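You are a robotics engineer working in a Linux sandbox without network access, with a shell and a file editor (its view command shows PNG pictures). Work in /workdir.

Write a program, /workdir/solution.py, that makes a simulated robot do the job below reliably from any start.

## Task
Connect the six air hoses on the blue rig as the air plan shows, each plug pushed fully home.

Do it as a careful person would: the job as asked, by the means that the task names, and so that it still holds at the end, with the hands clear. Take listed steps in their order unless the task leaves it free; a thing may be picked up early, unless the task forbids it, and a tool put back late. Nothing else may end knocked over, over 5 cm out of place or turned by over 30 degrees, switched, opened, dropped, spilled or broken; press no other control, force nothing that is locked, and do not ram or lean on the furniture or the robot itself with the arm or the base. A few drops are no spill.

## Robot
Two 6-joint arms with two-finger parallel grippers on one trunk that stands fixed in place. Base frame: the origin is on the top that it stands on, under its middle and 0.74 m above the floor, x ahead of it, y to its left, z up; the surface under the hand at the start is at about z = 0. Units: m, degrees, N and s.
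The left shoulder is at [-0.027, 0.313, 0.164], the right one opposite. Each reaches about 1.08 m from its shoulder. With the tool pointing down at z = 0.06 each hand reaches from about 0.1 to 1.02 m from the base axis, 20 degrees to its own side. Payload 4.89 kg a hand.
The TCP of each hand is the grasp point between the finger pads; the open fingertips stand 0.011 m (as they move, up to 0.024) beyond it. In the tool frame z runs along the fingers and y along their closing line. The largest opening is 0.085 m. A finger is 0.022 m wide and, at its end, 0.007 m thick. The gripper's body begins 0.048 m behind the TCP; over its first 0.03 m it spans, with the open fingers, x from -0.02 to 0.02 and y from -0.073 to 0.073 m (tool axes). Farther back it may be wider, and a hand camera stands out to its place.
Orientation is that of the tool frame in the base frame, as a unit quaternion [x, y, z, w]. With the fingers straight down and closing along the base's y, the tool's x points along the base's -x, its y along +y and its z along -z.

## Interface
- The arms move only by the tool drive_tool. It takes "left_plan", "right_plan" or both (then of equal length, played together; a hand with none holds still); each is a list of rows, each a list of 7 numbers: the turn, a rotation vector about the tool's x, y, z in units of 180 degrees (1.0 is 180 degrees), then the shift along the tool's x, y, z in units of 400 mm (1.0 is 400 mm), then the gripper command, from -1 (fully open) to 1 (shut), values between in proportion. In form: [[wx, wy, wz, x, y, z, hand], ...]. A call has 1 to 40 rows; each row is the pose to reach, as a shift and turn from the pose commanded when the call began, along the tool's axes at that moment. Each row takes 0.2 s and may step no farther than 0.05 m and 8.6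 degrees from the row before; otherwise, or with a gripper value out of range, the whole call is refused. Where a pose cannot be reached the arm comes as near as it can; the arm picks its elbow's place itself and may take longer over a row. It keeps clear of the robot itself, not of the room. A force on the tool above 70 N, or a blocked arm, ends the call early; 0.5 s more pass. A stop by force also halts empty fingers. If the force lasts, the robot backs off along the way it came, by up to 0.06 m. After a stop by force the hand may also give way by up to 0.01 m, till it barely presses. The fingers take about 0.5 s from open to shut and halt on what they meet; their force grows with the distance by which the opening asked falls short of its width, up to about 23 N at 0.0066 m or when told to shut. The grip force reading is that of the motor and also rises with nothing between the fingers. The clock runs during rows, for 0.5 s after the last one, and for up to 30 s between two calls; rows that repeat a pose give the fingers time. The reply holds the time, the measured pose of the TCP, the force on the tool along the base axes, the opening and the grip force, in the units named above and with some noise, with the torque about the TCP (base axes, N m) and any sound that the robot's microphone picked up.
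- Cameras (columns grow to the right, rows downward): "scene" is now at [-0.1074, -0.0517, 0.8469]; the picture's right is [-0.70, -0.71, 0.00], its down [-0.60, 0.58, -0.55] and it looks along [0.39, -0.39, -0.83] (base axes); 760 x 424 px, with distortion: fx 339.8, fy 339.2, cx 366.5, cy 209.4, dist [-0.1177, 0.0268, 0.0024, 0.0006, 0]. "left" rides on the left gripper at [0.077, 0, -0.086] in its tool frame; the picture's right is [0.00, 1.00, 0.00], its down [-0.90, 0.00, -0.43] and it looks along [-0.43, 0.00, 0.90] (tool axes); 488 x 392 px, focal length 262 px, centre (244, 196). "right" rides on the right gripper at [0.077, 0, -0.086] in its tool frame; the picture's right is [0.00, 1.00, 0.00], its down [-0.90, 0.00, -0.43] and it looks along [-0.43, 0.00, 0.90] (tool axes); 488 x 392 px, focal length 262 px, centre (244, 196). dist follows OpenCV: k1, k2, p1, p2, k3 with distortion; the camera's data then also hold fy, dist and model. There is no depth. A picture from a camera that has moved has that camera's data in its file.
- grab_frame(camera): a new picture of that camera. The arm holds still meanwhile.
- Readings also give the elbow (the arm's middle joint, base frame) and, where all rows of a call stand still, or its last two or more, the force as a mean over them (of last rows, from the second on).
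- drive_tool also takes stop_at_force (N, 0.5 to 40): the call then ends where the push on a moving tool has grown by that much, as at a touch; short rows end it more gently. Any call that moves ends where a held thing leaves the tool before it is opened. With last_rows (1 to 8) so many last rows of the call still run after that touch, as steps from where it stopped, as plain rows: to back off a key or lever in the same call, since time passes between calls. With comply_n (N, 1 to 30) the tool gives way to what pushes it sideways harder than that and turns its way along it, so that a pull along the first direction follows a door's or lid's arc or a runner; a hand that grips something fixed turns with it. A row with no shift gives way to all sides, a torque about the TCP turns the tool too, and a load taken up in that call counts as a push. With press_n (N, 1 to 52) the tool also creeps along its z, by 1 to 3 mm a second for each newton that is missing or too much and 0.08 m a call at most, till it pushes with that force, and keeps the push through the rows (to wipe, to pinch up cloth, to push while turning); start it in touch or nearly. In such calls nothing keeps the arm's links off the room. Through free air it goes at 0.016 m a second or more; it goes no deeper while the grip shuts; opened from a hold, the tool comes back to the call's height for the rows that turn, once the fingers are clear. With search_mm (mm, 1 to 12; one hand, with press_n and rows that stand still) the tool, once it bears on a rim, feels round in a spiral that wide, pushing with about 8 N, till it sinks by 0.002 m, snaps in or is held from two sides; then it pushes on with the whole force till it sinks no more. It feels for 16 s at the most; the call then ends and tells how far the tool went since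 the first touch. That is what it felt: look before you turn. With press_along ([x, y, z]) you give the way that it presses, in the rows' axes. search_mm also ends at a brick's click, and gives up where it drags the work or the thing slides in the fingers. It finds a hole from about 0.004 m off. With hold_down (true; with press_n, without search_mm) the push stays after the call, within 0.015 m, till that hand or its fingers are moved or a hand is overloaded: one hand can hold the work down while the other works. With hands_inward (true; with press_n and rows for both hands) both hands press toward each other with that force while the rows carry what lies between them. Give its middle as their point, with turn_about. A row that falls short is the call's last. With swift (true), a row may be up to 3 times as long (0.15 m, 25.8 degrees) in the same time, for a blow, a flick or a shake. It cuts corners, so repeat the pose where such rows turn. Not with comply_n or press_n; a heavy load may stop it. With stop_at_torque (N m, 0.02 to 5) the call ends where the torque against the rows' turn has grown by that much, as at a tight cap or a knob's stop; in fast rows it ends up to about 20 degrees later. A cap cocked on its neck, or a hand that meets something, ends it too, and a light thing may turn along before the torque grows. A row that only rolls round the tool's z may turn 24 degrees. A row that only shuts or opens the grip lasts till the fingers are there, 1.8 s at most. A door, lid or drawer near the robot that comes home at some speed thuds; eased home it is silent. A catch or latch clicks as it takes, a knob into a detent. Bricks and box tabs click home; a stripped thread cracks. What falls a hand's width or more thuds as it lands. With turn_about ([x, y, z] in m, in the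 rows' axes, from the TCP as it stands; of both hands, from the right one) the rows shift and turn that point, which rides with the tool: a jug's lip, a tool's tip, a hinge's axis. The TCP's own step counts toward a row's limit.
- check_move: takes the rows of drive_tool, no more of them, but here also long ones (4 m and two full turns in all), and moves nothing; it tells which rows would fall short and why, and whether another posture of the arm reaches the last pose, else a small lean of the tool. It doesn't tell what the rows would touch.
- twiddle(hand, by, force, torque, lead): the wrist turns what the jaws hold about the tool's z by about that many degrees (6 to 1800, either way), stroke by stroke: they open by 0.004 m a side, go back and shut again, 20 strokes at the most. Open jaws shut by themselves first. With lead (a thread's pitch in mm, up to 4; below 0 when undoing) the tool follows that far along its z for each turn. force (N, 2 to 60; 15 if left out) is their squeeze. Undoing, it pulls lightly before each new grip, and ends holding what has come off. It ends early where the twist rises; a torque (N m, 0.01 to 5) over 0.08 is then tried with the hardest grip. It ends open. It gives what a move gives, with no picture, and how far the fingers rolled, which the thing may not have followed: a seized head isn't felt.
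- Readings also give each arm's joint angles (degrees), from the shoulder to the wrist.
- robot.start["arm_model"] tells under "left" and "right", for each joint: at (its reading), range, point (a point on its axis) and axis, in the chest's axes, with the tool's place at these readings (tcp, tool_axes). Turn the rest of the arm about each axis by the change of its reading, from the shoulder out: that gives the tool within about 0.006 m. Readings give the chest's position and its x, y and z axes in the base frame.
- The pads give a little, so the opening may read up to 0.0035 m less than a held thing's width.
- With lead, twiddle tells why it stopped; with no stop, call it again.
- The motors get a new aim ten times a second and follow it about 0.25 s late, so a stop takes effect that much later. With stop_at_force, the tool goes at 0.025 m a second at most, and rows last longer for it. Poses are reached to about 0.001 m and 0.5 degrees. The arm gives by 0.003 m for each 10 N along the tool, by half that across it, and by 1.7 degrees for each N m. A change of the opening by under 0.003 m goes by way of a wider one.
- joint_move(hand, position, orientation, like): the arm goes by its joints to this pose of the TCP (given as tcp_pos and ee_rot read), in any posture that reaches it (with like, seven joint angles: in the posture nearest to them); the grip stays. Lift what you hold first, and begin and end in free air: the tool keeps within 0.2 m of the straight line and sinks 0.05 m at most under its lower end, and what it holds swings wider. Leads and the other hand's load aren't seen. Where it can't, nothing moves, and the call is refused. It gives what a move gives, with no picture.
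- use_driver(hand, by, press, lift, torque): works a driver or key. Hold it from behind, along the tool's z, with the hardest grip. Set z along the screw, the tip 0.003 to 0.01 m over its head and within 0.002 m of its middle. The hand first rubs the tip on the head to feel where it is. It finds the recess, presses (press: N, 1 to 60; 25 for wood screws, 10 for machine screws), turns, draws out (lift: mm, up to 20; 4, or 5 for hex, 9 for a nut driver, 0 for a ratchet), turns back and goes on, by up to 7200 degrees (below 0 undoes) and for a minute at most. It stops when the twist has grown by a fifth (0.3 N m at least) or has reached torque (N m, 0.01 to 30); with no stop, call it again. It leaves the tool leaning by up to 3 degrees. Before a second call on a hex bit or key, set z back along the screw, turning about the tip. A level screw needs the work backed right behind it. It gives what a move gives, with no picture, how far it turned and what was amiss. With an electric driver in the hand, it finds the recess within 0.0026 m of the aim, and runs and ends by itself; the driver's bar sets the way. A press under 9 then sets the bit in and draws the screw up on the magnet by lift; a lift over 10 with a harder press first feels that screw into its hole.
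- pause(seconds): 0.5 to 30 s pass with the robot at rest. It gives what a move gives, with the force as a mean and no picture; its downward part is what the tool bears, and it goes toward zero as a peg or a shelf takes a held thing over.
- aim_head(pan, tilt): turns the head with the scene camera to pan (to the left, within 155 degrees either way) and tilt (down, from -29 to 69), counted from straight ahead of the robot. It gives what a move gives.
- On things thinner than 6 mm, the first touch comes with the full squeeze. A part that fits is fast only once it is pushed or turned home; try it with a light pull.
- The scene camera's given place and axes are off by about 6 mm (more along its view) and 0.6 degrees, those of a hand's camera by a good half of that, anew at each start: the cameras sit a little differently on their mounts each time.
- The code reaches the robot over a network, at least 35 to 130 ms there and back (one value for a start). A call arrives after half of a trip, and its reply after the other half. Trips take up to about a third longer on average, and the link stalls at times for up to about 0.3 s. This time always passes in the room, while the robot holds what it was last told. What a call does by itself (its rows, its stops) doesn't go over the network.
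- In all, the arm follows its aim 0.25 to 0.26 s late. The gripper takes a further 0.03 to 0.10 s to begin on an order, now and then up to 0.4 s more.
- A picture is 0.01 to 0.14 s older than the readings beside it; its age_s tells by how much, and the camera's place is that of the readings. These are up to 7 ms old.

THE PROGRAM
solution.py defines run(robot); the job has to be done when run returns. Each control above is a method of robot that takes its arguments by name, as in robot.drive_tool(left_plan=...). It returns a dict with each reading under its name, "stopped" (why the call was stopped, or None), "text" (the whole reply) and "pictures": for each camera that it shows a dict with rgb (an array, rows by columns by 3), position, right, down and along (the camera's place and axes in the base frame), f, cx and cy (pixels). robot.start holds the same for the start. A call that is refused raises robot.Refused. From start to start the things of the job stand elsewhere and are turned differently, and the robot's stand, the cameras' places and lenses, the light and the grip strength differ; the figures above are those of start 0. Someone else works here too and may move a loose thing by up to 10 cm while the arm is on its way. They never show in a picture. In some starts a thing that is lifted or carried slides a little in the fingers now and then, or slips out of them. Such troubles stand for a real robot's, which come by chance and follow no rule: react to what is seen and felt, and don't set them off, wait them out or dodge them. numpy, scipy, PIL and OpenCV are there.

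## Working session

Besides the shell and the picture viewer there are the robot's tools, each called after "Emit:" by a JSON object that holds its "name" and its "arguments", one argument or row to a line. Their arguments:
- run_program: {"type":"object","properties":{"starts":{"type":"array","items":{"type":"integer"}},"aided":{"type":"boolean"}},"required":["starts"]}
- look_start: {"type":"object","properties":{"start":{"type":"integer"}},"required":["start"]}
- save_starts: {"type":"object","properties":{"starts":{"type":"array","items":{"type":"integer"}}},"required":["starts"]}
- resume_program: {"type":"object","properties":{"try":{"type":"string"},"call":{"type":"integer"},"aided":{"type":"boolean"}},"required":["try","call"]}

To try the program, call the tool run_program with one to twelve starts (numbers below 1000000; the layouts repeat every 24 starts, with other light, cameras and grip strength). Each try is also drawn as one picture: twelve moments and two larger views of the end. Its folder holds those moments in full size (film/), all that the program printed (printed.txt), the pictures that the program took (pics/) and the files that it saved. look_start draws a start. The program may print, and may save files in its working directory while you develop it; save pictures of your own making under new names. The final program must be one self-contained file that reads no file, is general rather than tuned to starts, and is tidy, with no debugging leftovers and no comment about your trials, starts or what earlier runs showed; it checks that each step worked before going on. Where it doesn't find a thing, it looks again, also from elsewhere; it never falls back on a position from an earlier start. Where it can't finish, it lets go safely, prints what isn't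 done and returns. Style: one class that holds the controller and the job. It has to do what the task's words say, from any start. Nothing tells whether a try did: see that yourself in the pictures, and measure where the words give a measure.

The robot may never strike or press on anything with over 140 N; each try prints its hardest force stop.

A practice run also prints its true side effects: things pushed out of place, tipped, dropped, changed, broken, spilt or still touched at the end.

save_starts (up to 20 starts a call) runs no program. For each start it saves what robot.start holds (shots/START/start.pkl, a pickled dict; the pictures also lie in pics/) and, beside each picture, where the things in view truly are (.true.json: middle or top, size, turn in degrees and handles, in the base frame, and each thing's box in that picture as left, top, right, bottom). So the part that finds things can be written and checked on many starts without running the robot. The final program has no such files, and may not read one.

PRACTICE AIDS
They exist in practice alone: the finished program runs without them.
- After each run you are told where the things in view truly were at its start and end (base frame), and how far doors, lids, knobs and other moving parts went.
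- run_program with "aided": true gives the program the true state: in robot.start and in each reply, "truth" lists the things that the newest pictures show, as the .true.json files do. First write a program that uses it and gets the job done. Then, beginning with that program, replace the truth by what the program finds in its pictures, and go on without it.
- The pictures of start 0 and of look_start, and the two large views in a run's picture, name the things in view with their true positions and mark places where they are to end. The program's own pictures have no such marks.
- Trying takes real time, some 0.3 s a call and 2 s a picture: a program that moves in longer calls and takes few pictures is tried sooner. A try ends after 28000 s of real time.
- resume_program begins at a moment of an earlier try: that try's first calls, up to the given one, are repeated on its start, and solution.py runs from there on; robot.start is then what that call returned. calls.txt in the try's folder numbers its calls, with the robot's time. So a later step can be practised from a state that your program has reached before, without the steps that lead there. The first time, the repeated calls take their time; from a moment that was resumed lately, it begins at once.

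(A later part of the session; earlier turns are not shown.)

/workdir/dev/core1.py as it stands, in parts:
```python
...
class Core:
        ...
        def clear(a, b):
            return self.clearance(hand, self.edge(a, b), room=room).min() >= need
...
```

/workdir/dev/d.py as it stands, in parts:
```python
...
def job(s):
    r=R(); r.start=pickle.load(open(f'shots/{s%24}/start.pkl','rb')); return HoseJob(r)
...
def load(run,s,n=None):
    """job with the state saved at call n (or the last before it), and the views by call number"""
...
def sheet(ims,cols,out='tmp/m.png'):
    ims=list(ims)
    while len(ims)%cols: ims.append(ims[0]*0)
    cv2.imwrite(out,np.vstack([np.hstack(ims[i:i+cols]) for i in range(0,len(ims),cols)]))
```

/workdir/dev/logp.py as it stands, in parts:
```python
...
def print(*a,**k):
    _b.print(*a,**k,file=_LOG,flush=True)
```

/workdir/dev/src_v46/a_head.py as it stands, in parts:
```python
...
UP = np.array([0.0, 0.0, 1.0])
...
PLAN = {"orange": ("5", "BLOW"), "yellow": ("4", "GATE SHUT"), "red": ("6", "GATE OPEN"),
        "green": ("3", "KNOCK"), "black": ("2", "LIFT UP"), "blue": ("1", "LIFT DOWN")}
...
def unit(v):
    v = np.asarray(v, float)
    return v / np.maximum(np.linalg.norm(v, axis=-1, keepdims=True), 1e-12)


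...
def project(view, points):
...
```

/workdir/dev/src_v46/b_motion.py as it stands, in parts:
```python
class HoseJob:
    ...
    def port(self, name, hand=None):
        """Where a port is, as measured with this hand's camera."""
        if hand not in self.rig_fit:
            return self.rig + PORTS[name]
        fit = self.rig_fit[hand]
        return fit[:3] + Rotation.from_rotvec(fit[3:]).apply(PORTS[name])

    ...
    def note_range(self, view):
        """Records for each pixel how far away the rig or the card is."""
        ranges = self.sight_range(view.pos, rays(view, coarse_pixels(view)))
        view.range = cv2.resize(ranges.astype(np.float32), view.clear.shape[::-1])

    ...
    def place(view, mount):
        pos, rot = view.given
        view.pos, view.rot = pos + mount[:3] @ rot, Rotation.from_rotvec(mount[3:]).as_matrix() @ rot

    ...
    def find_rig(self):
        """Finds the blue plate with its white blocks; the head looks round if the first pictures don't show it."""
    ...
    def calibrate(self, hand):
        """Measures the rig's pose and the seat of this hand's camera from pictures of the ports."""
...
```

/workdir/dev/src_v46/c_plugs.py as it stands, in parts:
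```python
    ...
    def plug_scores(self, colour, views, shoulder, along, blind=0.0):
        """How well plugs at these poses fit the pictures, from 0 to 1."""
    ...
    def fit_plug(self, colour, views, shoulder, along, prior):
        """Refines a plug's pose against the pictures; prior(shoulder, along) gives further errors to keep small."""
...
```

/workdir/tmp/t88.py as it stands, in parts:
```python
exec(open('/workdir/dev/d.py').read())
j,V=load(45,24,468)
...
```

Emit:
{"name": "run_program", "arguments": {
  "starts": [48,49,50,51,52,53,54,55,56,57,58,59],
  "aided": false
}}

```text
start 48: the program ran to its end; ended at 2019 s after 603 calls; force stops 0; side effects: none; picture: runs/046_start48/film.png
truly, at the start (base frame, m): blue air hose middle [0.415, -0.853, 0.008]; blue hose plug middle [0.305, -0.837, 0.008], turned -88.0 degrees; blue hose plug middle [0.31, -0.879, 0.007], turned -88.0 degrees; black air hose middle [0.412, -0.353, 0.004]; black hose plug middle [0.306, -0.326, 0.007], turned -92.0 degrees; black hose plug middle [0.304, -0.372, 0.007], turned -92.0 degrees; green air hose middle [0.285, -0.188, 0.004]; green hose plug middle [0.178, -0.167, 0.007], turned -89.0 degrees; green hose plug middle [0.179, -0.213, 0.007], turned -89.0 degrees; yellow air hose middle [0.278, -0.849, 0.007]; yellow hose plug middle [0.172, -0.833, 0.007], turned -56.0 degrees; yellow hose plug middle [0.199, -0.872, 0.007], turned -54.0 degrees; orange air hose middle [0.401, -0.817, 0.006]; orange hose plug middle [0.309, -0.759, 0.007], turned -110.0 degrees; orange hose plug middle [0.296, -0.788, 0.007], turned -117.0 degrees; red air hose middle [0.29, -0.277, 0.004]
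truly, at the end (base frame, m): blue air hose middle [0.34, -0.492, 0.155]; blue hose plug middle [0.423, -0.45, 0.071], turned 131.0 degrees; blue hose plug middle [0.265, -0.515, 0.045], turned -166.0 degrees; black air hose middle [0.329, -0.482, 0.156]; black hose plug middle [0.423, -0.494, 0.071], turned 143.0 degrees; green air hose middle [0.371, -0.52, 0.167]; yellow air hose middle [0.354, -0.602, 0.125]
the hose was held up on the way; trying again
the hose was held up on the way; trying again
the yellow plug did not go in; trying again
the yellow plug did not go in; trying again
the blue hose is not where it was; trying again
no free way for the right arm; it stays where it is
all six hoses are connected

start 49: the program ran to its end; ended at 2202 s after 625 calls; force stops 0; side effects: none; picture: runs/046_start49/film.png
truly, at the start (base frame, m): blue air hose middle [0.283, -0.569, 0.004]; blue hose plug middle [0.181, -0.532, 0.007], turned -97.0 degrees; blue hose plug middle [0.172, -0.584, 0.007], turned -94.0 degrees; black air hose middle [0.198, -0.252, 0.004]; black hose plug middle [0.137, -0.261, 0.007], turned -111.0 degrees; black hose plug middle [0.121, -0.305, 0.007], turned -110.0 degrees; green air hose middle [0.443, 0.028, 0.004]; green hose plug middle [0.333, 0.03, 0.007], turned -79.0 degrees; green hose plug middle [0.342, -0.015, 0.007], turned -79.0 degrees; yellow air hose middle [0.233, -0.727, 0.004]; yellow hose plug middle [0.131, -0.687, 0.007], turned -99.0 degrees; yellow hose plug middle [0.123, -0.733, 0.007], turned -99.0 degrees; orange air hose middle [0.363, -0.632, 0.007]; orange hose plug middle [0.258, -0.614, 0.007], turned 74.0 degrees; orange hose plug middle [0.26, -0.648, 0.009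], turned 107.0 degrees; red air hose middle [0.283, -0.074, 0.004]
truly, at the end (base frame, m): blue air hose middle [0.338, -0.285, 0.156]; blue hose plug middle [0.423, -0.25, 0.071], turned -148.0 degrees; blue hose plug middle [0.265, -0.315, 0.045], turned 174.0 degrees; black air hose middle [0.342, -0.317, 0.101]; black hose plug middle [0.423, -0.294, 0.071], turned 23.0 degrees; black hose plug middle [0.265, -0.261, 0.045], turned 146.0 degrees; green air hose middle [0.353, -0.317, 0.087]; green hose plug middle [0.342, -0.29, 0.055], turned 111.0 degrees; yellow air hose middle [0.336, -0.415, 0.156]; yellow hose plug middle [0.265, -0.451, 0.045], turned 31.0 degrees; yellow hose plug middle [0.423, -0.382, 0.072], turned 31.0 degrees; orange air hose middle [0.367, -0.388, 0.151]; orange hose plug middle [0.342, -0.424, 0.055], turned -22.0 degrees; orange hose plug middle [0.423, -0.426, 0.071], turned 39.0 degrees; red air hose middle [0.345, -0.416, 0.154]; red hose plug middle [0.265, -0.397, 0.045], turned -63.0 degrees
the orange hose slipped from the right hand; trying again
the green hose was missed; trying again
the green hose slipped from the left hand; trying again
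the offered green plug was not seen; trying again
the hose was held up on the way; trying again
all six hoses are connected

start 50: the program ran to its end; ended at 2245 s after 692 calls; force stops 0; side effects: none; picture: runs/046_start50/film.png
truly, at the start (base frame, m): blue air hose middle [0.263, -0.802, 0.004]; blue hose plug middle [0.171, -0.744, 0.007], turned -110.0 degrees; blue hose plug middle [0.155, -0.787, 0.007], turned -110.0 degrees; black air hose middle [0.293, -0.334, 0.009]; black hose plug middle [0.184, -0.338, 0.007], turned -76.0 degrees; black hose plug middle [0.195, -0.382, 0.007], turned -76.0 degrees; green air hose middle [0.364, -0.155, 0.004]; green hose plug middle [0.255, -0.14, 0.007], turned -86.0 degrees; green hose plug middle [0.259, -0.186, 0.007], turned -86.0 degrees; yellow air hose middle [0.325, -0.943, 0.004]; yellow hose plug middle [0.228, -0.893, 0.007], turned -105.0 degrees; yellow hose plug middle [0.216, -0.937, 0.007], turned -105.0 degrees; orange air hose middle [0.433, -0.761, 0.004]; orange hose plug middle [0.334, -0.753, 0.007], turned -84.0 degrees; orange hose plug middle [0.337, -0.796, 0.008], turned -85.0 degrees; red air hose middle [0.412, -0.328, 0.004]
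truly, at the end (base frame, m): blue air hose middle [0.337, -0.481, 0.156]; blue hose plug middle [0.265, -0.515, 0.045], turned -10.0 degrees; blue hose plug middle [0.423, -0.45, 0.071], turned -7.0 degrees; black air hose middle [0.344, -0.501, 0.151]; black hose plug middle [0.423, -0.494, 0.071], turned -72.0 degrees; green air hose middle [0.367, -0.508, 0.166]; green hose plug middle [0.342, -0.49, 0.055], turned -35.0 degrees; green hose plug middle [0.423, -0.538, 0.071], turned -58.0 degrees; yellow air hose middle [0.349, -0.649, 0.134]; yellow hose plug middle [0.265, -0.651, 0.045], turned 47.0 degrees; yellow hose plug middle [0.423, -0.582, 0.071], turned 21.0 degrees; orange air hose middle [0.364, -0.653, 0.129]; orange hose plug middle [0.342, -0.624, 0.055], turned -1.0 degrees; orange hose plug middle [0.423, -0.626, 0.071], turned 18.0 degrees; red air hose middle [0.346, -0.629, 0.148]; red hose plug middle [0.265, -0.597, 0.045], turned -9.0 degrees
the offered red plug was not seen; trying again
the offered red plug was not seen; trying again
no way to take the offered red plug; trying again
the right hand was caught and has let go; trying again
the offered red plug was not seen; trying again
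the hose was held up on the way; trying again
the hose was held up on the way; trying again
the hose was held up on the way; trying again
the hose was held up on the way; trying again
all six hoses are connected

start 51: the program ran to its end; ended at 1991 s after 589 calls; force stops 0; side effects: none; picture: runs/046_start51/film.png
truly, at the start (base frame, m): blue air hose middle [0.305, -0.674, 0.004]; blue hose plug middle [0.204, -0.631, 0.007], turned -101.0 degrees; blue hose plug middle [0.195, -0.676, 0.007], turned -101.0 degrees; black air hose middle [0.48, -0.147, 0.007]; black hose plug middle [0.373, -0.123, 0.007], turned -90.0 degrees; black hose plug middle [0.374, -0.169, 0.007], turned -90.0 degrees; green air hose middle [0.272, 0.008, 0.008]; green hose plug middle [0.165, -0.003, 0.007], turned -73.0 degrees; green hose plug middle [0.178, -0.047, 0.007], turned -73.0 degrees; yellow air hose middle [0.389, -0.737, 0.004]; yellow hose plug middle [0.279, -0.735, 0.007], turned -79.0 degrees; yellow hose plug middle [0.288, -0.78, 0.007], turned -79.0 degrees; orange air hose middle [0.353, -0.553, 0.004]; orange hose plug middle [0.245, -0.539, 0.007], turned -85.0 degrees; orange hose plug middle [0.248, -0.585, 0.007], turned -85.0 degrees; red air hose middle [0.378, -0.011, 0.004]
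truly, at the end (base frame, m): blue air hose middle [0.341, -0.293, 0.156]; blue hose plug middle [0.423, -0.25, 0.071], turned 148.0 degrees; blue hose plug middle [0.265, -0.315, 0.045], turned -148.0 degrees; black air hose middle [0.34, -0.29, 0.146]; black hose plug middle [0.423, -0.294, 0.071], turned -121.0 degrees; black hose plug middle [0.265, -0.261, 0.045], turned 175.0 degrees; green air hose middle [0.381, -0.316, 0.169]; green hose plug middle [0.423, -0.338, 0.071], turned 157.0 degrees; green hose plug middle [0.342, -0.29, 0.055], turned 148.0 degrees; yellow air hose middle [0.337, -0.416, 0.156]; yellow hose plug middle [0.423, -0.382, 0.071], turned 3.0 degrees; orange air hose middle [0.37, -0.421, 0.169]; orange hose plug middle [0.342, -0.424, 0.055], turned 8.0 degrees; orange hose plug middle [0.423, -0.426, 0.071], turned 7.0 degrees; red air hose middle [0.356, -0.415, 0.149]; red hose plug middle [0.265, -0.397, 0.045], turned -53.0 degrees
the orange hose was missed; trying again
the black hose was missed; trying again
the black hose was missed; trying again
the black hose was missed; trying again
no free way for the right arm; it stays where it is
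all six hoses are connected

start 52: the program ran to its end; ended at 1694 s after 540 calls; force stops 0; side effects: none; picture: runs/046_start52/film.png
truly, at the start (base frame, m): blue air hose middle [0.155, -0.213, 0.004]; blue hose plug middle [0.059, -0.161, 0.007], turned -81.0 degrees; blue hose plug middle [0.066, -0.206, 0.007], turned -80.0 degrees; black air hose middle [0.203, 0.213, 0.004]; black hose plug middle [0.092, 0.208, 0.007], turned -70.0 degrees; black hose plug middle [0.107, 0.164, 0.007], turned -70.0 degrees; green air hose middle [0.326, 0.411, 0.004]; green hose plug middle [0.242, 0.341, 0.007], turned -63.0 degrees; yellow air hose middle [0.384, -0.416, 0.004]; yellow hose plug middle [0.292, -0.356, 0.007], turned -111.0 degrees; yellow hose plug middle [0.276, -0.399, 0.007], turned -111.0 degrees; orange air hose middle [0.328, -0.22, 0.004]; orange hose plug middle [0.224, -0.187, 0.007], turned -96.0 degrees; orange hose plug middle [0.22, -0.231, 0.008], turned -97.0 degrees; red air hose middle [0.302, 0.288, 0.004]; red hose plug middle [0.201, 0.245, 0.007], turned -78.0 degrees
truly, at the end (base frame, m): blue air hose middle [0.24, 0.046, 0.141]; blue hose plug middle [0.323, 0.1, 0.071], turned -153.0 degrees; blue hose plug middle [0.165, 0.035, 0.045], turned 18.0 degrees; black air hose middle [0.234, 0.039, 0.122]; black hose plug middle [0.165, 0.089, 0.045], turned 45.0 degrees; black hose plug middle [0.323, 0.056, 0.071], turned -177.0 degrees; green air hose middle [0.251, -0.006, 0.126]; green hose plug middle [0.323, 0.012, 0.071], turned 153.0 degrees; green hose plug middle [0.242, 0.06, 0.055], turned 148.0 degrees; yellow air hose middle [0.239, -0.063, 0.157]; yellow hose plug middle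 [0.323, -0.032, 0.072], turned -158.0 degrees; yellow hose plug middle [0.165, -0.101, 0.046], turned 172.0 degrees; orange air hose middle [0.259, -0.057, 0.151]; orange hose plug middle [0.242, -0.074, 0.055], turned -41.0 degrees; orange hose plug middle [0.323, -0.076, 0.071], turned 7.0 degrees; red air hose middle [0.222, -0.114, 0.134]
the hose was held up on the way; trying again
the hose was held up on the way; trying again
all six hoses are connected

start 53: the program ran to its end; ended at 1709 s after 512 calls; force stops 0; side effects: none; picture: runs/046_start53/film.png
truly, at the start (base frame, m): blue air hose middle [0.469, -0.629, 0.004]; blue hose plug middle [0.36, -0.62, 0.007], turned -82.0 degrees; blue hose plug middle [0.366, -0.666, 0.007], turned -83.0 degrees; black air hose middle [0.465, -0.17, 0.004]; black hose plug middle [0.377, -0.139, 0.007], turned -103.0 degrees; black hose plug middle [0.366, -0.184, 0.007], turned -103.0 degrees; green air hose middle [0.357, 0.005, 0.004]; green hose plug middle [0.265, 0.065, 0.007], turned -111.0 degrees; green hose plug middle [0.248, 0.023, 0.007], turned -111.0 degrees; yellow air hose middle [0.349, -0.765, 0.004]; yellow hose plug middle [0.248, -0.722, 0.007], turned -101.0 degrees; yellow hose plug middle [0.239, -0.767, 0.007], turned -101.0 degrees; orange air hose middle [0.332, -0.535, 0.004]; orange hose plug middle [0.221, -0.535, 0.007], turned -77.0 degrees; orange hose plug middle [0.232, -0.579, 0.007], turned -77.0 degrees; red air hose middle [0.333, -0.08, 0.004]
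truly, at the end (base frame, m): blue air hose middle [0.341, -0.287, 0.157]; blue hose plug middle [0.423, -0.25, 0.071], turned -147.0 degrees; blue hose plug middle [0.265, -0.315, 0.045], turned -155.0 degrees; black air hose middle [0.342, -0.278, 0.155]; black hose plug middle [0.423, -0.294, 0.071], turned 168.0 degrees; black hose plug middle [0.265, -0.261, 0.045], turned 142.0 degrees; green air hose middle [0.359, -0.342, 0.149]; green hose plug middle [0.423, -0.338, 0.071], turned 162.0 degrees; green hose plug middle [0.342, -0.29, 0.055], turned 158.0 degrees; yellow air hose middle [0.339, -0.42, 0.156]; yellow hose plug middle [0.265, -0.451, 0.045], turned 53.0 degrees; yellow hose plug middle [0.423, -0.382, 0.071], turned -9.0 degrees; orange air hose middle [0.371, -0.428, 0.168]; orange hose plug middle [0.342, -0.424, 0.055], turned 16.0 degrees; orange hose plug middle [0.423, -0.426, 0.071], turned -1.0 degrees; red air hose middle [0.355, -0.415, 0.151]
all six hoses are connected

start 54: the program ran to its end; ended at 1821 s after 537 calls; force stops 0; side effects: none; picture: runs/046_start54/film.png
truly, at the start (base frame, m): blue air hose middle [0.297, -0.632, 0.009]; blue hose plug middle [0.189, -0.635, 0.007], turned -76.0 degrees; blue hose plug middle [0.2, -0.68, 0.007], turned -77.0 degrees; black air hose middle [0.233, -0.184, 0.004]; black hose plug middle [0.138, -0.231, 0.007], turned -59.0 degrees; black hose plug middle [0.162, -0.27, 0.007], turned -59.0 degrees; green air hose middle [0.485, -0.03, 0.005]; green hose plug middle [0.403, 0.041, 0.007], turned -119.0 degrees; green hose plug middle [0.385, 0.012, 0.007], turned -124.0 degrees; yellow air hose middle [0.475, -0.716, 0.004]; yellow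 hose plug middle [0.371, -0.751, 0.007], turned -59.0 degrees; yellow hose plug middle [0.394, -0.79, 0.007], turned -59.0 degrees; orange air hose middle [0.421, -0.624, 0.004]; orange hose plug middle [0.337, -0.553, 0.007], turned -118.0 degrees; orange hose plug middle [0.315, -0.593, 0.007], turned -118.0 degrees; red air hose middle [0.264, -0.021, 0.004]
truly, at the end (base frame, m): blue air hose middle [0.335, -0.276, 0.156]; blue hose plug middle [0.423, -0.25, 0.071], turned -161.0 degrees; blue hose plug middle [0.265, -0.315, 0.045], turned -156.0 degrees; black air hose middle [0.342, -0.282, 0.156]; black hose plug middle [0.423, -0.294, 0.071], turned 178.0 degrees; black hose plug middle [0.265, -0.261, 0.045], turned -151.0 degrees; green air hose middle [0.375, -0.314, 0.168]; green hose plug middle [0.423, -0.338, 0.071], turned -173.0 degrees; green hose plug middle [0.342, -0.29, 0.055], turned 172.0 degrees; yellow air hose middle [0.339, -0.415, 0.156]; yellow hose plug middle [0.265, -0.451, 0.045], turned 37.0 degrees; yellow hose plug middle [0.423, -0.382, 0.071], turned 7.0 degrees; orange air hose middle [0.355, -0.429, 0.158]; orange hose plug middle [0.342, -0.424, 0.055], turned -5.0 degrees; orange hose plug middle [0.423, -0.426, 0.071], turned -10.0 degrees; red air hose middle [0.334, -0.44, 0.156]
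the offered black plug was not seen; trying again
the blue hose was missed; trying again
all six hoses are connected

start 55: the program ran to its end; ended at 4730 s after 1334 calls; force stops 0; side effects: none; picture: runs/046_start55/film.png
truly, at the start (base frame, m): blue air hose middle [0.258, -0.82, 0.004]; blue hose plug middle [0.149, -0.809, 0.007], turned -84.0 degrees; blue hose plug middle [0.154, -0.854, 0.007], turned -84.0 degrees; black air hose middle [0.426, -0.347, 0.004]; black hose plug middle [0.316, -0.34, 0.007], turned -81.0 degrees; black hose plug middle [0.323, -0.385, 0.007], turned -82.0 degrees; green air hose middle [0.297, -0.199, 0.006]; green hose plug middle [0.211, -0.135, 0.007], turned -115.0 degrees; green hose plug middle [0.197, -0.159, 0.007], turned -123.0 degrees; yellow air hose middle [0.318, -0.957, 0.004]; yellow hose plug middle [0.22, -0.909, 0.007], turned -104.0 degrees; yellow hose plug middle [0.209, -0.954, 0.007], turned -104.0 degrees; orange air hose middle [0.245, -0.697, 0.007]; orange hose plug middle [0.154, -0.632, 0.007], turned -99.0 degrees; orange hose plug middle [0.147, -0.677, 0.007], turned -99.0 degrees; red air hose middle [0.251, -0.237, 0.008]
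truly, at the end (base frame, m): blue air hose middle [0.342, -0.495, 0.156]; blue hose plug middle [0.423, -0.45, 0.071], turned 136.0 degrees; blue hose plug middle [0.265, -0.515, 0.045], turned -124.0 degrees; black air hose middle [0.335, -0.484, 0.157]; black hose plug middle [0.423, -0.494, 0.071], turned 130.0 degrees; green air hose middle [0.381, 0.012, 0.007]; green hose plug middle [0.31, 0.088, 0.007], turned 35.0 degrees; green hose plug middle [0.293, 0.067, 0.01], turned 67.0 degrees; yellow air hose middle [0.339, -0.624, 0.155]; yellow hose plug middle [0.265, -0.651, 0.045], turned 47.0 degrees; red hose plug middle [0.265, -0.597, 0.045], turned -32.0 degrees
the orange hose slipped from the right hand; trying again
the offered orange plug was not seen; trying again
the red hose was missed; trying again
the offered red plug was not seen; trying again
the offered red plug was not seen; trying again
the offered red plug was not seen; trying again
the green hose is not where it was; trying again
the green hose was not found; trying again
the green hose was not found; trying again
the green hose was not found; trying again
the green hose was not found; trying again
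no free way for the right arm; it stays where it is
the green hose was not found; trying again
the green hose was not found; trying again
the green hose was not found; trying again
the green hose was not found; trying again
the green hose was not found; trying again
the green hose was not found; trying again
the green hose was not found; trying again
the green hose was not found; trying again
the green hose was not found; trying again
the green hose was not found; trying again
the green hose was not found; trying again
the green hose was not found; trying again
the green hose was not found; trying again
the green hose was not found; trying again
the green hose was not found; trying again
not connected: green

start 56: the program ran to its end; ended at 2012 s after 608 calls; force stops 0; side effects: none; picture: runs/046_start56/film.png
truly, at the start (base frame, m): blue air hose middle [0.427, -0.286, 0.007]; blue hose plug middle [0.319, -0.276, 0.007], turned -83.0 degrees; blue hose plug middle [0.322, -0.324, 0.007], turned -81.0 degrees; black air hose middle [0.194, 0.086, 0.043]; black hose plug middle [0.11, 0.127, 0.007], turned -104.0 degrees; black hose plug middle [0.099, 0.083, 0.007], turned -105.0 degrees; green air hose middle [0.219, 0.313, 0.004]; yellow air hose middle [0.408, -0.425, 0.004]; yellow hose plug middle [0.303, -0.395, 0.007], turned -94.0 degrees; yellow hose plug middle [0.3, -0.441, 0.007], turned -94.0 degrees; orange air hose middle [0.184, -0.139, 0.007]; orange hose plug middle [0.086, -0.084, 0.007], turned -89.0 degrees; orange hose plug middle [0.087, -0.13, 0.007], turned -89.0 degrees; red air hose middle [0.379, 0.275, 0.004]; red hose plug middle [0.27, 0.29, 0.007], turned -86.0 degrees; red hose plug middle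 [0.274, 0.244, 0.007], turned -86.0 degrees
truly, at the end (base frame, m): blue air hose middle [0.288, 0.058, 0.154]; blue hose plug middle [0.373, 0.1, 0.071], turned 157.0 degrees; blue hose plug middle [0.215, 0.035, 0.045], turned 172.0 degrees; black air hose middle [0.297, 0.043, 0.148]; black hose plug middle [0.215, 0.089, 0.045], turned 32.0 degrees; black hose plug middle [0.373, 0.056, 0.071], turned -37.0 degrees; green air hose middle [0.32, 0.038, 0.167]; green hose plug middle [0.373, 0.012, 0.071], turned -165.0 degrees; green hose plug middle [0.292, 0.06, 0.055], turned 171.0 degrees; yellow air hose middle [0.29, -0.078, 0.149]; yellow hose plug middle [0.373, -0.032, 0.071], turned 107.0 degrees; yellow hose plug middle [0.215, -0.101, 0.045], turned 176.0 degrees; orange air hose middle [0.305, -0.053, 0.15]; orange hose plug middle [0.373, -0.076, 0.071], turned -127.0 degrees; orange hose plug middle [0.292, -0.074, 0.055], turned 136.0 degrees; red air hose middle [0.291, -0.077, 0.156]
the left hand was caught and has let go; trying again
the black hose is no longer there; trying again
the black hose was missed; trying again
all six hoses are connected

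start 57: the program ran to its end; ended at 1967 s after 585 calls; force stops 0; side effects: none; picture: runs/046_start57/film.png
truly, at the start (base frame, m): blue air hose middle [0.138, -0.263, 0.007]; blue hose plug middle [0.029, -0.259, 0.007], turned -80.0 degrees; black air hose middle [0.346, 0.174, 0.004]; black hose plug middle [0.238, 0.161, 0.008], turned -72.0 degrees; black hose plug middle [0.252, 0.119, 0.007], turned -72.0 degrees; green air hose middle [0.153, 0.156, 0.004]; green hose plug middle [0.067, 0.225, 0.007], turned -116.0 degrees; green hose plug middle [0.047, 0.184, 0.007], turned -117.0 degrees; yellow air hose middle [0.295, -0.422, 0.004]; yellow hose plug middle [0.191, -0.459, 0.007], turned -59.0 degrees; yellow hose plug middle [0.215, -0.498, 0.007], turned -59.0 degrees; orange air hose middle [0.287, -0.275, 0.004]; orange hose plug middle [0.177, -0.265, 0.007], turned -83.0 degrees; orange hose plug middle [0.183, -0.311, 0.007], turned -83.0 degrees; red air hose middle [0.276, 0.245, 0.004]; red hose plug middle [0.168, 0.27, 0.007], turned -91.0 degrees
truly, at the end (base frame, m): blue air hose middle [0.245, 0.027, 0.132]; blue hose plug middle [0.323, 0.05, 0.071], turned 116.0 degrees; blue hose plug middle [0.165, -0.015, 0.045], turned -63.0 degrees; black air hose middle [0.24, 0.047, 0.149]; black hose plug middle [0.323, 0.006, 0.071], turned -166.0 degrees; black hose plug middle [0.165, 0.039, 0.045], turned 141.0 degrees; green air hose middle [0.282, 0.033, 0.136]; green hose plug middle [0.323, -0.038, 0.071], turned 154.0 degrees; green hose plug middle [0.242, 0.01, 0.055], turned 158.0 degrees; yellow air hose middle [0.25, -0.12, 0.154]; yellow hose plug middle [0.165, -0.151, 0.045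], turned 111.0 degrees; yellow hose plug middle [0.323, -0.082, 0.071], turned 17.0 degrees; orange air hose middle [0.27, -0.148, 0.164]; orange hose plug middle [0.323, -0.126, 0.071], turned 152.0 degrees; orange hose plug middle [0.242, -0.124, 0.055], turned 179.0 degrees; red air hose middle [0.25, -0.126, 0.155]
the orange plug did not go in; trying again
the hose was held up on the way; trying again
the red plug did not go in; trying again
all six hoses are connected

start 58: the program ran to its end; ended at 2095 s after 601 calls; force stops 0; side effects: none; picture: runs/046_start58/film.png
truly, at the start (base frame, m): blue air hose middle [0.22, -0.255, 0.004]; blue hose plug middle [0.117, -0.219, 0.007], turned -97.0 degrees; blue hose plug middle [0.111, -0.265, 0.007], turned -97.0 degrees; black air hose middle [0.271, 0.171, 0.004]; black hose plug middle [0.174, 0.22, 0.007], turned -105.0 degrees; black hose plug middle [0.162, 0.176, 0.007], turned -105.0 degrees; green air hose middle [0.426, 0.37, 0.004]; green hose plug middle [0.341, 0.438, 0.007], turned -117.0 degrees; green hose plug middle [0.32, 0.397, 0.007], turned -117.0 degrees; yellow air hose middle [0.322, -0.432, 0.004]; yellow hose plug middle [0.215, -0.411, 0.007], turned -89.0 degrees; yellow hose plug middle [0.215, -0.457, 0.007], turned -89.0 degrees; orange air hose middle [0.191, -0.15, 0.007]; orange hose plug middle [0.109, -0.075, 0.007], turned -112.0 degrees; orange hose plug middle [0.092, -0.118, 0.007], turned -111.0 degrees; red air hose middle [0.254, 0.287, 0.004]
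truly, at the end (base frame, m): blue air hose middle [0.292, 0.061, 0.157]; blue hose plug middle [0.373, 0.1, 0.071], turned -166.0 degrees; blue hose plug middle [0.215, 0.035, 0.045], turned -142.0 degrees; black air hose middle [0.285, 0.073, 0.157]; black hose plug middle [0.373, 0.056, 0.071], turned 163.0 degrees; black hose plug middle [0.215, 0.089, 0.045], turned 146.0 degrees; green air hose middle [0.328, 0.038, 0.169]; green hose plug middle [0.373, 0.012, 0.071], turned 162.0 degrees; green hose plug middle [0.292, 0.06, 0.055], turned 127.0 degrees; yellow air hose middle [0.286, -0.065, 0.156]; yellow hose plug middle [0.373, -0.032, 0.071], turned -170.0 degrees; yellow hose plug middle [0.215, -0.101, 0.045], turned -169.0 degrees; orange air hose middle [0.306, -0.063, 0.151]; orange hose plug middle [0.373, -0.076, 0.071], turned -147.0 degrees; orange hose plug middle [0.292, -0.074, 0.055], turned 58.0 degrees; red air hose middle [0.27, -0.104, 0.144]
the right hand was caught and has let go; trying again
the left hand was caught and has let go; trying again
the right hand was caught and has let go; trying again
all six hoses are connected

start 59: the program ran to its end; ended at 2139 s after 601 calls; force stops 0; side effects: none; picture: runs/046_start59/film.png
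truly, at the start (base frame, m): blue air hose middle [0.256, -0.595, 0.004]; blue hose plug middle [0.174, -0.517, 0.007], turned -113.0 degrees; blue hose plug middle [0.156, -0.56, 0.007], turned -113.0 degrees; black air hose middle [0.22, -0.188, 0.024]; black hose plug middle [0.147, -0.244, 0.007], turned -68.0 degrees; black hose plug middle [0.175, -0.273, 0.007], turned -64.0 degrees; green air hose middle [0.469, 0.087, 0.004]; green hose plug middle [0.36, 0.086, 0.007], turned -78.0 degrees; green hose plug middle [0.37, 0.041, 0.007], turned -78.0 degrees; yellow air hose middle [0.286, -0.723, 0.004]; yellow hose plug middle [0.186, -0.678, 0.007], turned -102.0 degrees; yellow hose plug middle [0.176, -0.722, 0.007], turned -102.0 degrees; orange air hose middle [0.419, -0.557, 0.004]; orange hose plug middle [0.31, -0.543, 0.007], turned -85.0 degrees; orange hose plug middle [0.314, -0.588, 0.007], turned -86.0 degrees; red air hose middle [0.381, -0.149, 0.004]
truly, at the end (base frame, m): blue air hose middle [0.334, -0.288, 0.155]; blue hose plug middle [0.423, -0.25, 0.071], turned -120.0 degrees; blue hose plug middle [0.265, -0.315, 0.045], turned -172.0 degrees; black air hose middle [0.342, -0.29, 0.104]; black hose plug middle [0.265, -0.261, 0.045], turned 62.0 degrees; black hose plug middle [0.423, -0.294, 0.071], turned 147.0 degrees; green air hose middle [0.377, -0.314, 0.168]; green hose plug middle [0.342, -0.29, 0.055], turned 124.0 degrees; yellow air hose middle [0.337, -0.417, 0.156]; yellow hose plug middle [0.423, -0.382, 0.071], turned 31.0 degrees; orange air hose middle [0.37, -0.424, 0.168]; orange hose plug middle [0.342, -0.424, 0.055], turned 25.0 degrees; orange hose plug middle [0.423, -0.426, 0.071], turned -27.0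 degrees; red air hose middle [0.356, -0.413, 0.147]; red hose plug middle [0.265, -0.397, 0.045], turned -54.0 degrees; red hose plug middle [0.423, -0.47, 0.071], turned -12.0 degrees
the right hand was caught and has let go; trying again
no way to take the offered green plug; trying again
the offered black plug was not seen; trying again
the offered black plug was not seen; trying again
all six hoses are connected
```

```bash
cd /workdir; ls runs/046_start48 runs/046_start48/film; ls runs/046_start48/pics | tail -12; cat runs/046_start48/pics/$(ls runs/046_start48/pics | grep json | tail -1); tail -12 runs/046_start48/calls.txt; cat runs/046_start48/printed.txt
```

```text
runs/046_start48:
calls.txt
film
film.png
pics
printed.txt
solution.py

runs/046_start48/film:
00_0s.png
01_42s.png
02_117s.png
03_171s.png
04_244s.png
05_400s.png
06_663s.png
07_964s.png
08_1191s.png
09_1416s.png
10_1780s.png
11_2019s.png
629_right.json
629_right.png
631_right.json
631_right.png
655_right.json
655_right.png
657_right.json
657_right.png
659_right.json
659_right.png
661_right.json
661_right.png
{"position": [0.4836, -0.7787, 0.3834], "right": [-0.8651, 0.0824, 0.4948], "down": [0.3757, 0.76, 0.5303], "along": [-0.3323, 0.6447, -0.6885], "f": 261.9, "cx": 244.0, "cy": 196.0, "age_s": 0.047}592 1989.1 s drive_tool
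593 1995.0 s drive_tool
594 1998.6 s drive_tool
595 2000.6 s drive_tool
596 2000.7 s grab_frame
597 2004.3 s drive_tool
598 2004.3 s grab_frame
599 2006.6 s drive_tool
600 2006.6 s grab_frame
601 2010.8 s drive_tool
602 2010.9 s grab_frame
603 2019.4 s drive_tool
the hose was held up on the way; trying again
the hose was held up on the way; trying again
the yellow plug did not go in; trying again
the yellow plug did not go in; trying again
the blue hose is not where it was; trying again
no free way for the right arm; it stays where it is
all six hoses are connected
```

View /workdir/runs/046_start55/film.png

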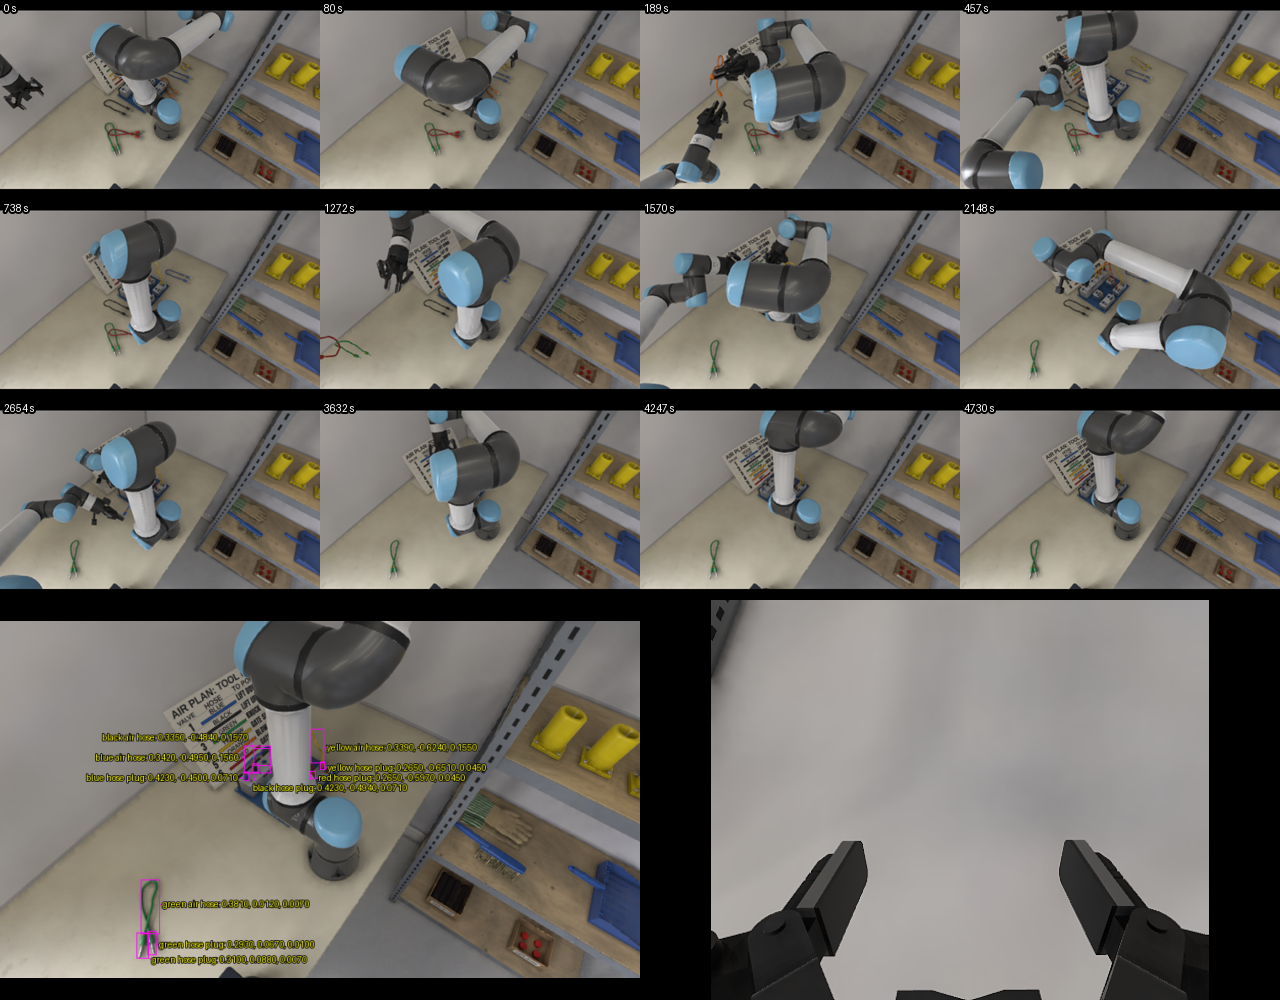

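```bash
cd /workdir; cat > dev/ver2.py <<'EOF'
# plug heights in the last pictures of an unaided run; writes crops of all twelve ports
exec(open('/workdir/dev/d.py').read())
import json
run=int(sys.argv[1])
def view(j,f):
    p=json.load(open(f[:-4]+'.json')); p['rgb']=cv2.imread(f)[...,::-1].copy(); cam=f[:-4].split('_')[-1]
    u,_,vt=np.linalg.svd(np.array([p['right'],p['down'],p['along']],float))
    v=SimpleNamespace(camera=cam,rgb=p['rgb'],given=(np.array(p['position'],float),u@vt),lens=np.array([[p['f'],0,p['cx']-.5],[0,p['f'],p['cy']-.5],[0,0,1]]),dist=np.zeros(5),maps={},n=int(f.split('/')[-1].split('_')[0]))
    j.place(v,j.mount[cam]); v.clear=np.ones(v.rgb.shape[:2],np.float32); v.clear[240:,:170]=0; v.clear[240:,318:]=0; v.to_robot=v.clear*2; j.note_range(v); return v
rows=[]
for s in map(int,sys.argv[2:]):
    j=job(s); j.find_rig()
    fs=sorted([f for f in glob.glob(f'runs/{run:03d}_start{s}/pics/*.png') if 'scene' not in f and not f.split('/')[-1].startswith('000')],key=lambda f:int(f.split('/')[-1].split('_')[0]))
    hand=fs[-1][:-4].split('_')[-1]
    cal=iter([f for f in fs if hand in f.split('/')[-1]][:7])
    j.look_at=lambda *a,**k: view(j,next(cal))
    assert j.calibrate(hand)
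    views=[view(j,f) for f in fs[-4:]]
    rises=np.arange(-0.002,0.02,0.0005); out=[]; ims=[]
    for c,ports in PLAN.items():
        for n in ports:
            sh=j.port(n,hand)+rises[:,None]*UP
            sc=j.plug_scores(c,views,sh,0*sh-UP); k=sc.argmax()
            def prior(p,a): return np.r_[(p-j.port(n,hand))[:2]/0.0002,a[:2]/0.005]
            per=[j.plug_scores(c,[v],sh[k],-UP) for v in views]
            good=[v for v,x in zip(views,per) if x>0.6*max(per)]
            p,a=j.fit_plug(c,good,sh[k],-UP,prior)
            out.append('%s:%.1f(%.1f)'%(c[0:3],1000*(p-j.port(n,hand))[2],sc[k]))
            v=max(views,key=lambda v: j.plug_scores(c,[v],sh[k],-UP)*np.hypot(*unit(v.pos-sh[k])[:2]))
            m=j.port(n,hand)+0.012*UP; up=project(v,m+0.01*UP)-project(v,m); z=0.022*v.lens[0,0]/np.linalg.norm(v.pos-m)
            M=cv2.getRotationMatrix2D(tuple(project(v,m)),np.degrees(np.arctan2(up[0],-up[1])),55/z); M[:,2]+=np.array([55,62])-project(v,m)
            im=cv2.warpAffine(v.rgb,M,(110,124),flags=cv2.INTER_CUBIC)[...,::-1].copy(); cv2.putText(im,'%d %s'%(s,n),(2,11),0,0.36,(255,0,255),1); ims.append(im)
    print(s,' '.join(out),flush=True); rows+=ims
sheet(rows,12)
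EOF
python3 dev/ver2.py 46 48 49 50 51 52 53 54 56 57 58 59
```

```text
48 ora:3.1(0.4) ora:2.7(0.5) yel:-0.1(0.5) yel:1.6(0.8) red:1.7(0.5) red:3.3(0.3) gre:0.0(0.3) gre:3.6(0.3) bla:-3.6(0.7) bla:-3.4(0.7) blu:-0.2(0.5) blu:0.2(0.5)
49 ora:2.4(0.5) ora:1.8(0.6) yel:4.0(0.4) yel:2.1(0.7) red:1.0(0.3) red:1.6(0.6) gre:1.7(0.2) gre:2.1(0.6) bla:-1.9(0.4) bla:-0.9(0.7) blu:-1.0(0.9) blu:-0.9(0.7)
50 ora:0.9(0.7) ora:4.7(0.2) yel:2.5(0.8) yel:1.3(0.7) red:6.4(0.0) red:1.0(0.6) gre:0.9(0.5) gre:0.8(0.6) bla:-2.8(0.6) bla:-2.4(0.8) blu:-1.0(0.6) blu:-1.2(0.7)
51 ora:1.7(0.7) ora:3.7(0.4) yel:2.5(0.8) yel:1.8(0.7) red:1.0(0.6) red:1.5(0.5) gre:1.7(0.5) gre:3.1(0.2) bla:-1.1(0.4) bla:-3.3(0.4) blu:-0.8(0.7) blu:-0.5(0.4)
52 ora:3.3(0.4) ora:2.4(0.3) yel:4.9(0.5) yel:0.9(0.4) red:1.2(0.5) red:1.8(0.2) gre:1.8(0.4) gre:2.9(0.2) bla:-4.5(0.6) bla:-7.7(0.3) blu:-1.7(0.4) blu:-1.5(0.1)
53 ora:1.0(0.4) ora:1.3(0.8) yel:1.3(0.2) yel:-0.3(0.6) red:0.8(0.2) red:2.1(0.7) gre:2.5(0.2) gre:1.4(0.7) bla:-2.4(0.4) bla:-0.1(0.7) blu:-0.6(0.8) blu:-0.4(0.8)
54 ora:2.3(0.4) ora:3.0(0.5) yel:2.2(0.5) yel:1.8(0.4) red:0.7(0.2) red:2.4(0.7) gre:2.3(0.3) gre:1.6(0.6) bla:-2.8(0.4) bla:-1.1(0.8) blu:-0.9(0.7) blu:0.2(0.6)
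56 ora:2.2(0.4) ora:2.1(0.5) yel:2.8(0.4) yel:4.5(0.5) red:1.2(0.3) red:2.3(0.3) gre:-2.8(0.2) gre:2.5(0.4) bla:-4.4(0.6) bla:-4.6(0.4) blu:-1.4(0.5) blu:0.9(0.3)
57 ora:2.7(0.3) ora:2.2(0.5) yel:4.1(0.7) yel:8.2(0.3) red:1.2(0.4) red:1.4(0.3) gre:1.2(0.3) gre:-1.1(0.4) bla:-3.8(0.5) bla:-5.1(0.3) blu:-0.4(0.5) blu:0.5(0.3)
58 ora:2.0(0.6) ora:2.6(0.6) yel:1.9(0.7) yel:1.5(0.7) red:1.3(0.6) red:1.8(0.7) gre:2.2(0.3) gre:2.0(0.5) bla:-1.4(0.6) bla:-0.4(0.8) blu:-0.7(0.5) blu:0.4(0.4)
59 ora:4.0(0.4) ora:2.2(0.6) yel:2.5(0.7) yel:1.6(0.5) red:1.5(0.5) red:1.7(0.6) gre:0.5(0.4) gre:1.3(0.5) bla:-3.3(0.5) bla:-2.1(0.8) blu:-0.7(0.5) blu:0.4(0.4)
```

View /workdir/tmp/m.png

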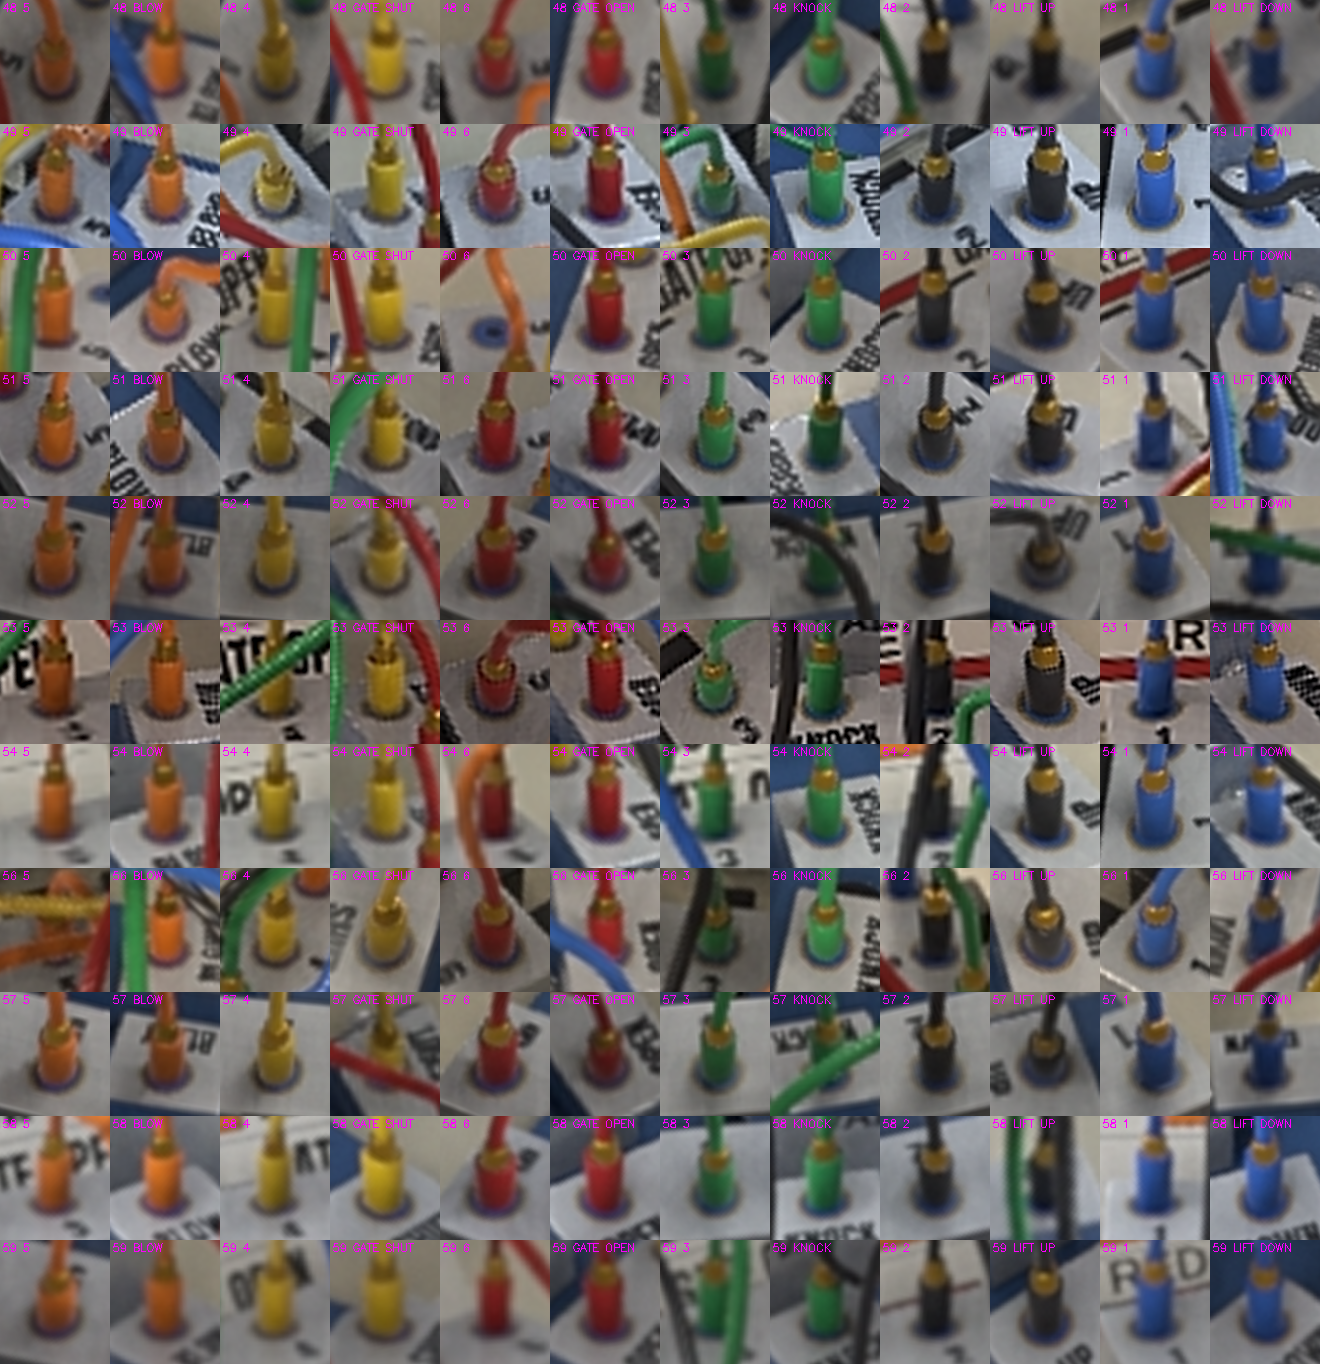

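```bash
cd /workdir; python3 - <<'EOF'
import glob,cv2,numpy as np
fs=sorted(glob.glob('runs/046_start50/pics/*.png'),key=lambda f:int(f.split('/')[-1].split('_')[0]))[-4:]
print(fs)
ims=[cv2.resize(cv2.imread(f)[20:330,60:430],None,fx=2,fy=2,interpolation=cv2.INTER_CUBIC) for f in fs]
cv2.imwrite('tmp/m2.png',np.vstack([np.hstack(ims[:2]),np.hstack(ims[2:])]))
EOF
```

```text
['runs/046_start50/pics/748_right.png', 'runs/046_start50/pics/750_right.png', 'runs/046_start50/pics/752_right.png', 'runs/046_start50/pics/754_right.png']
```

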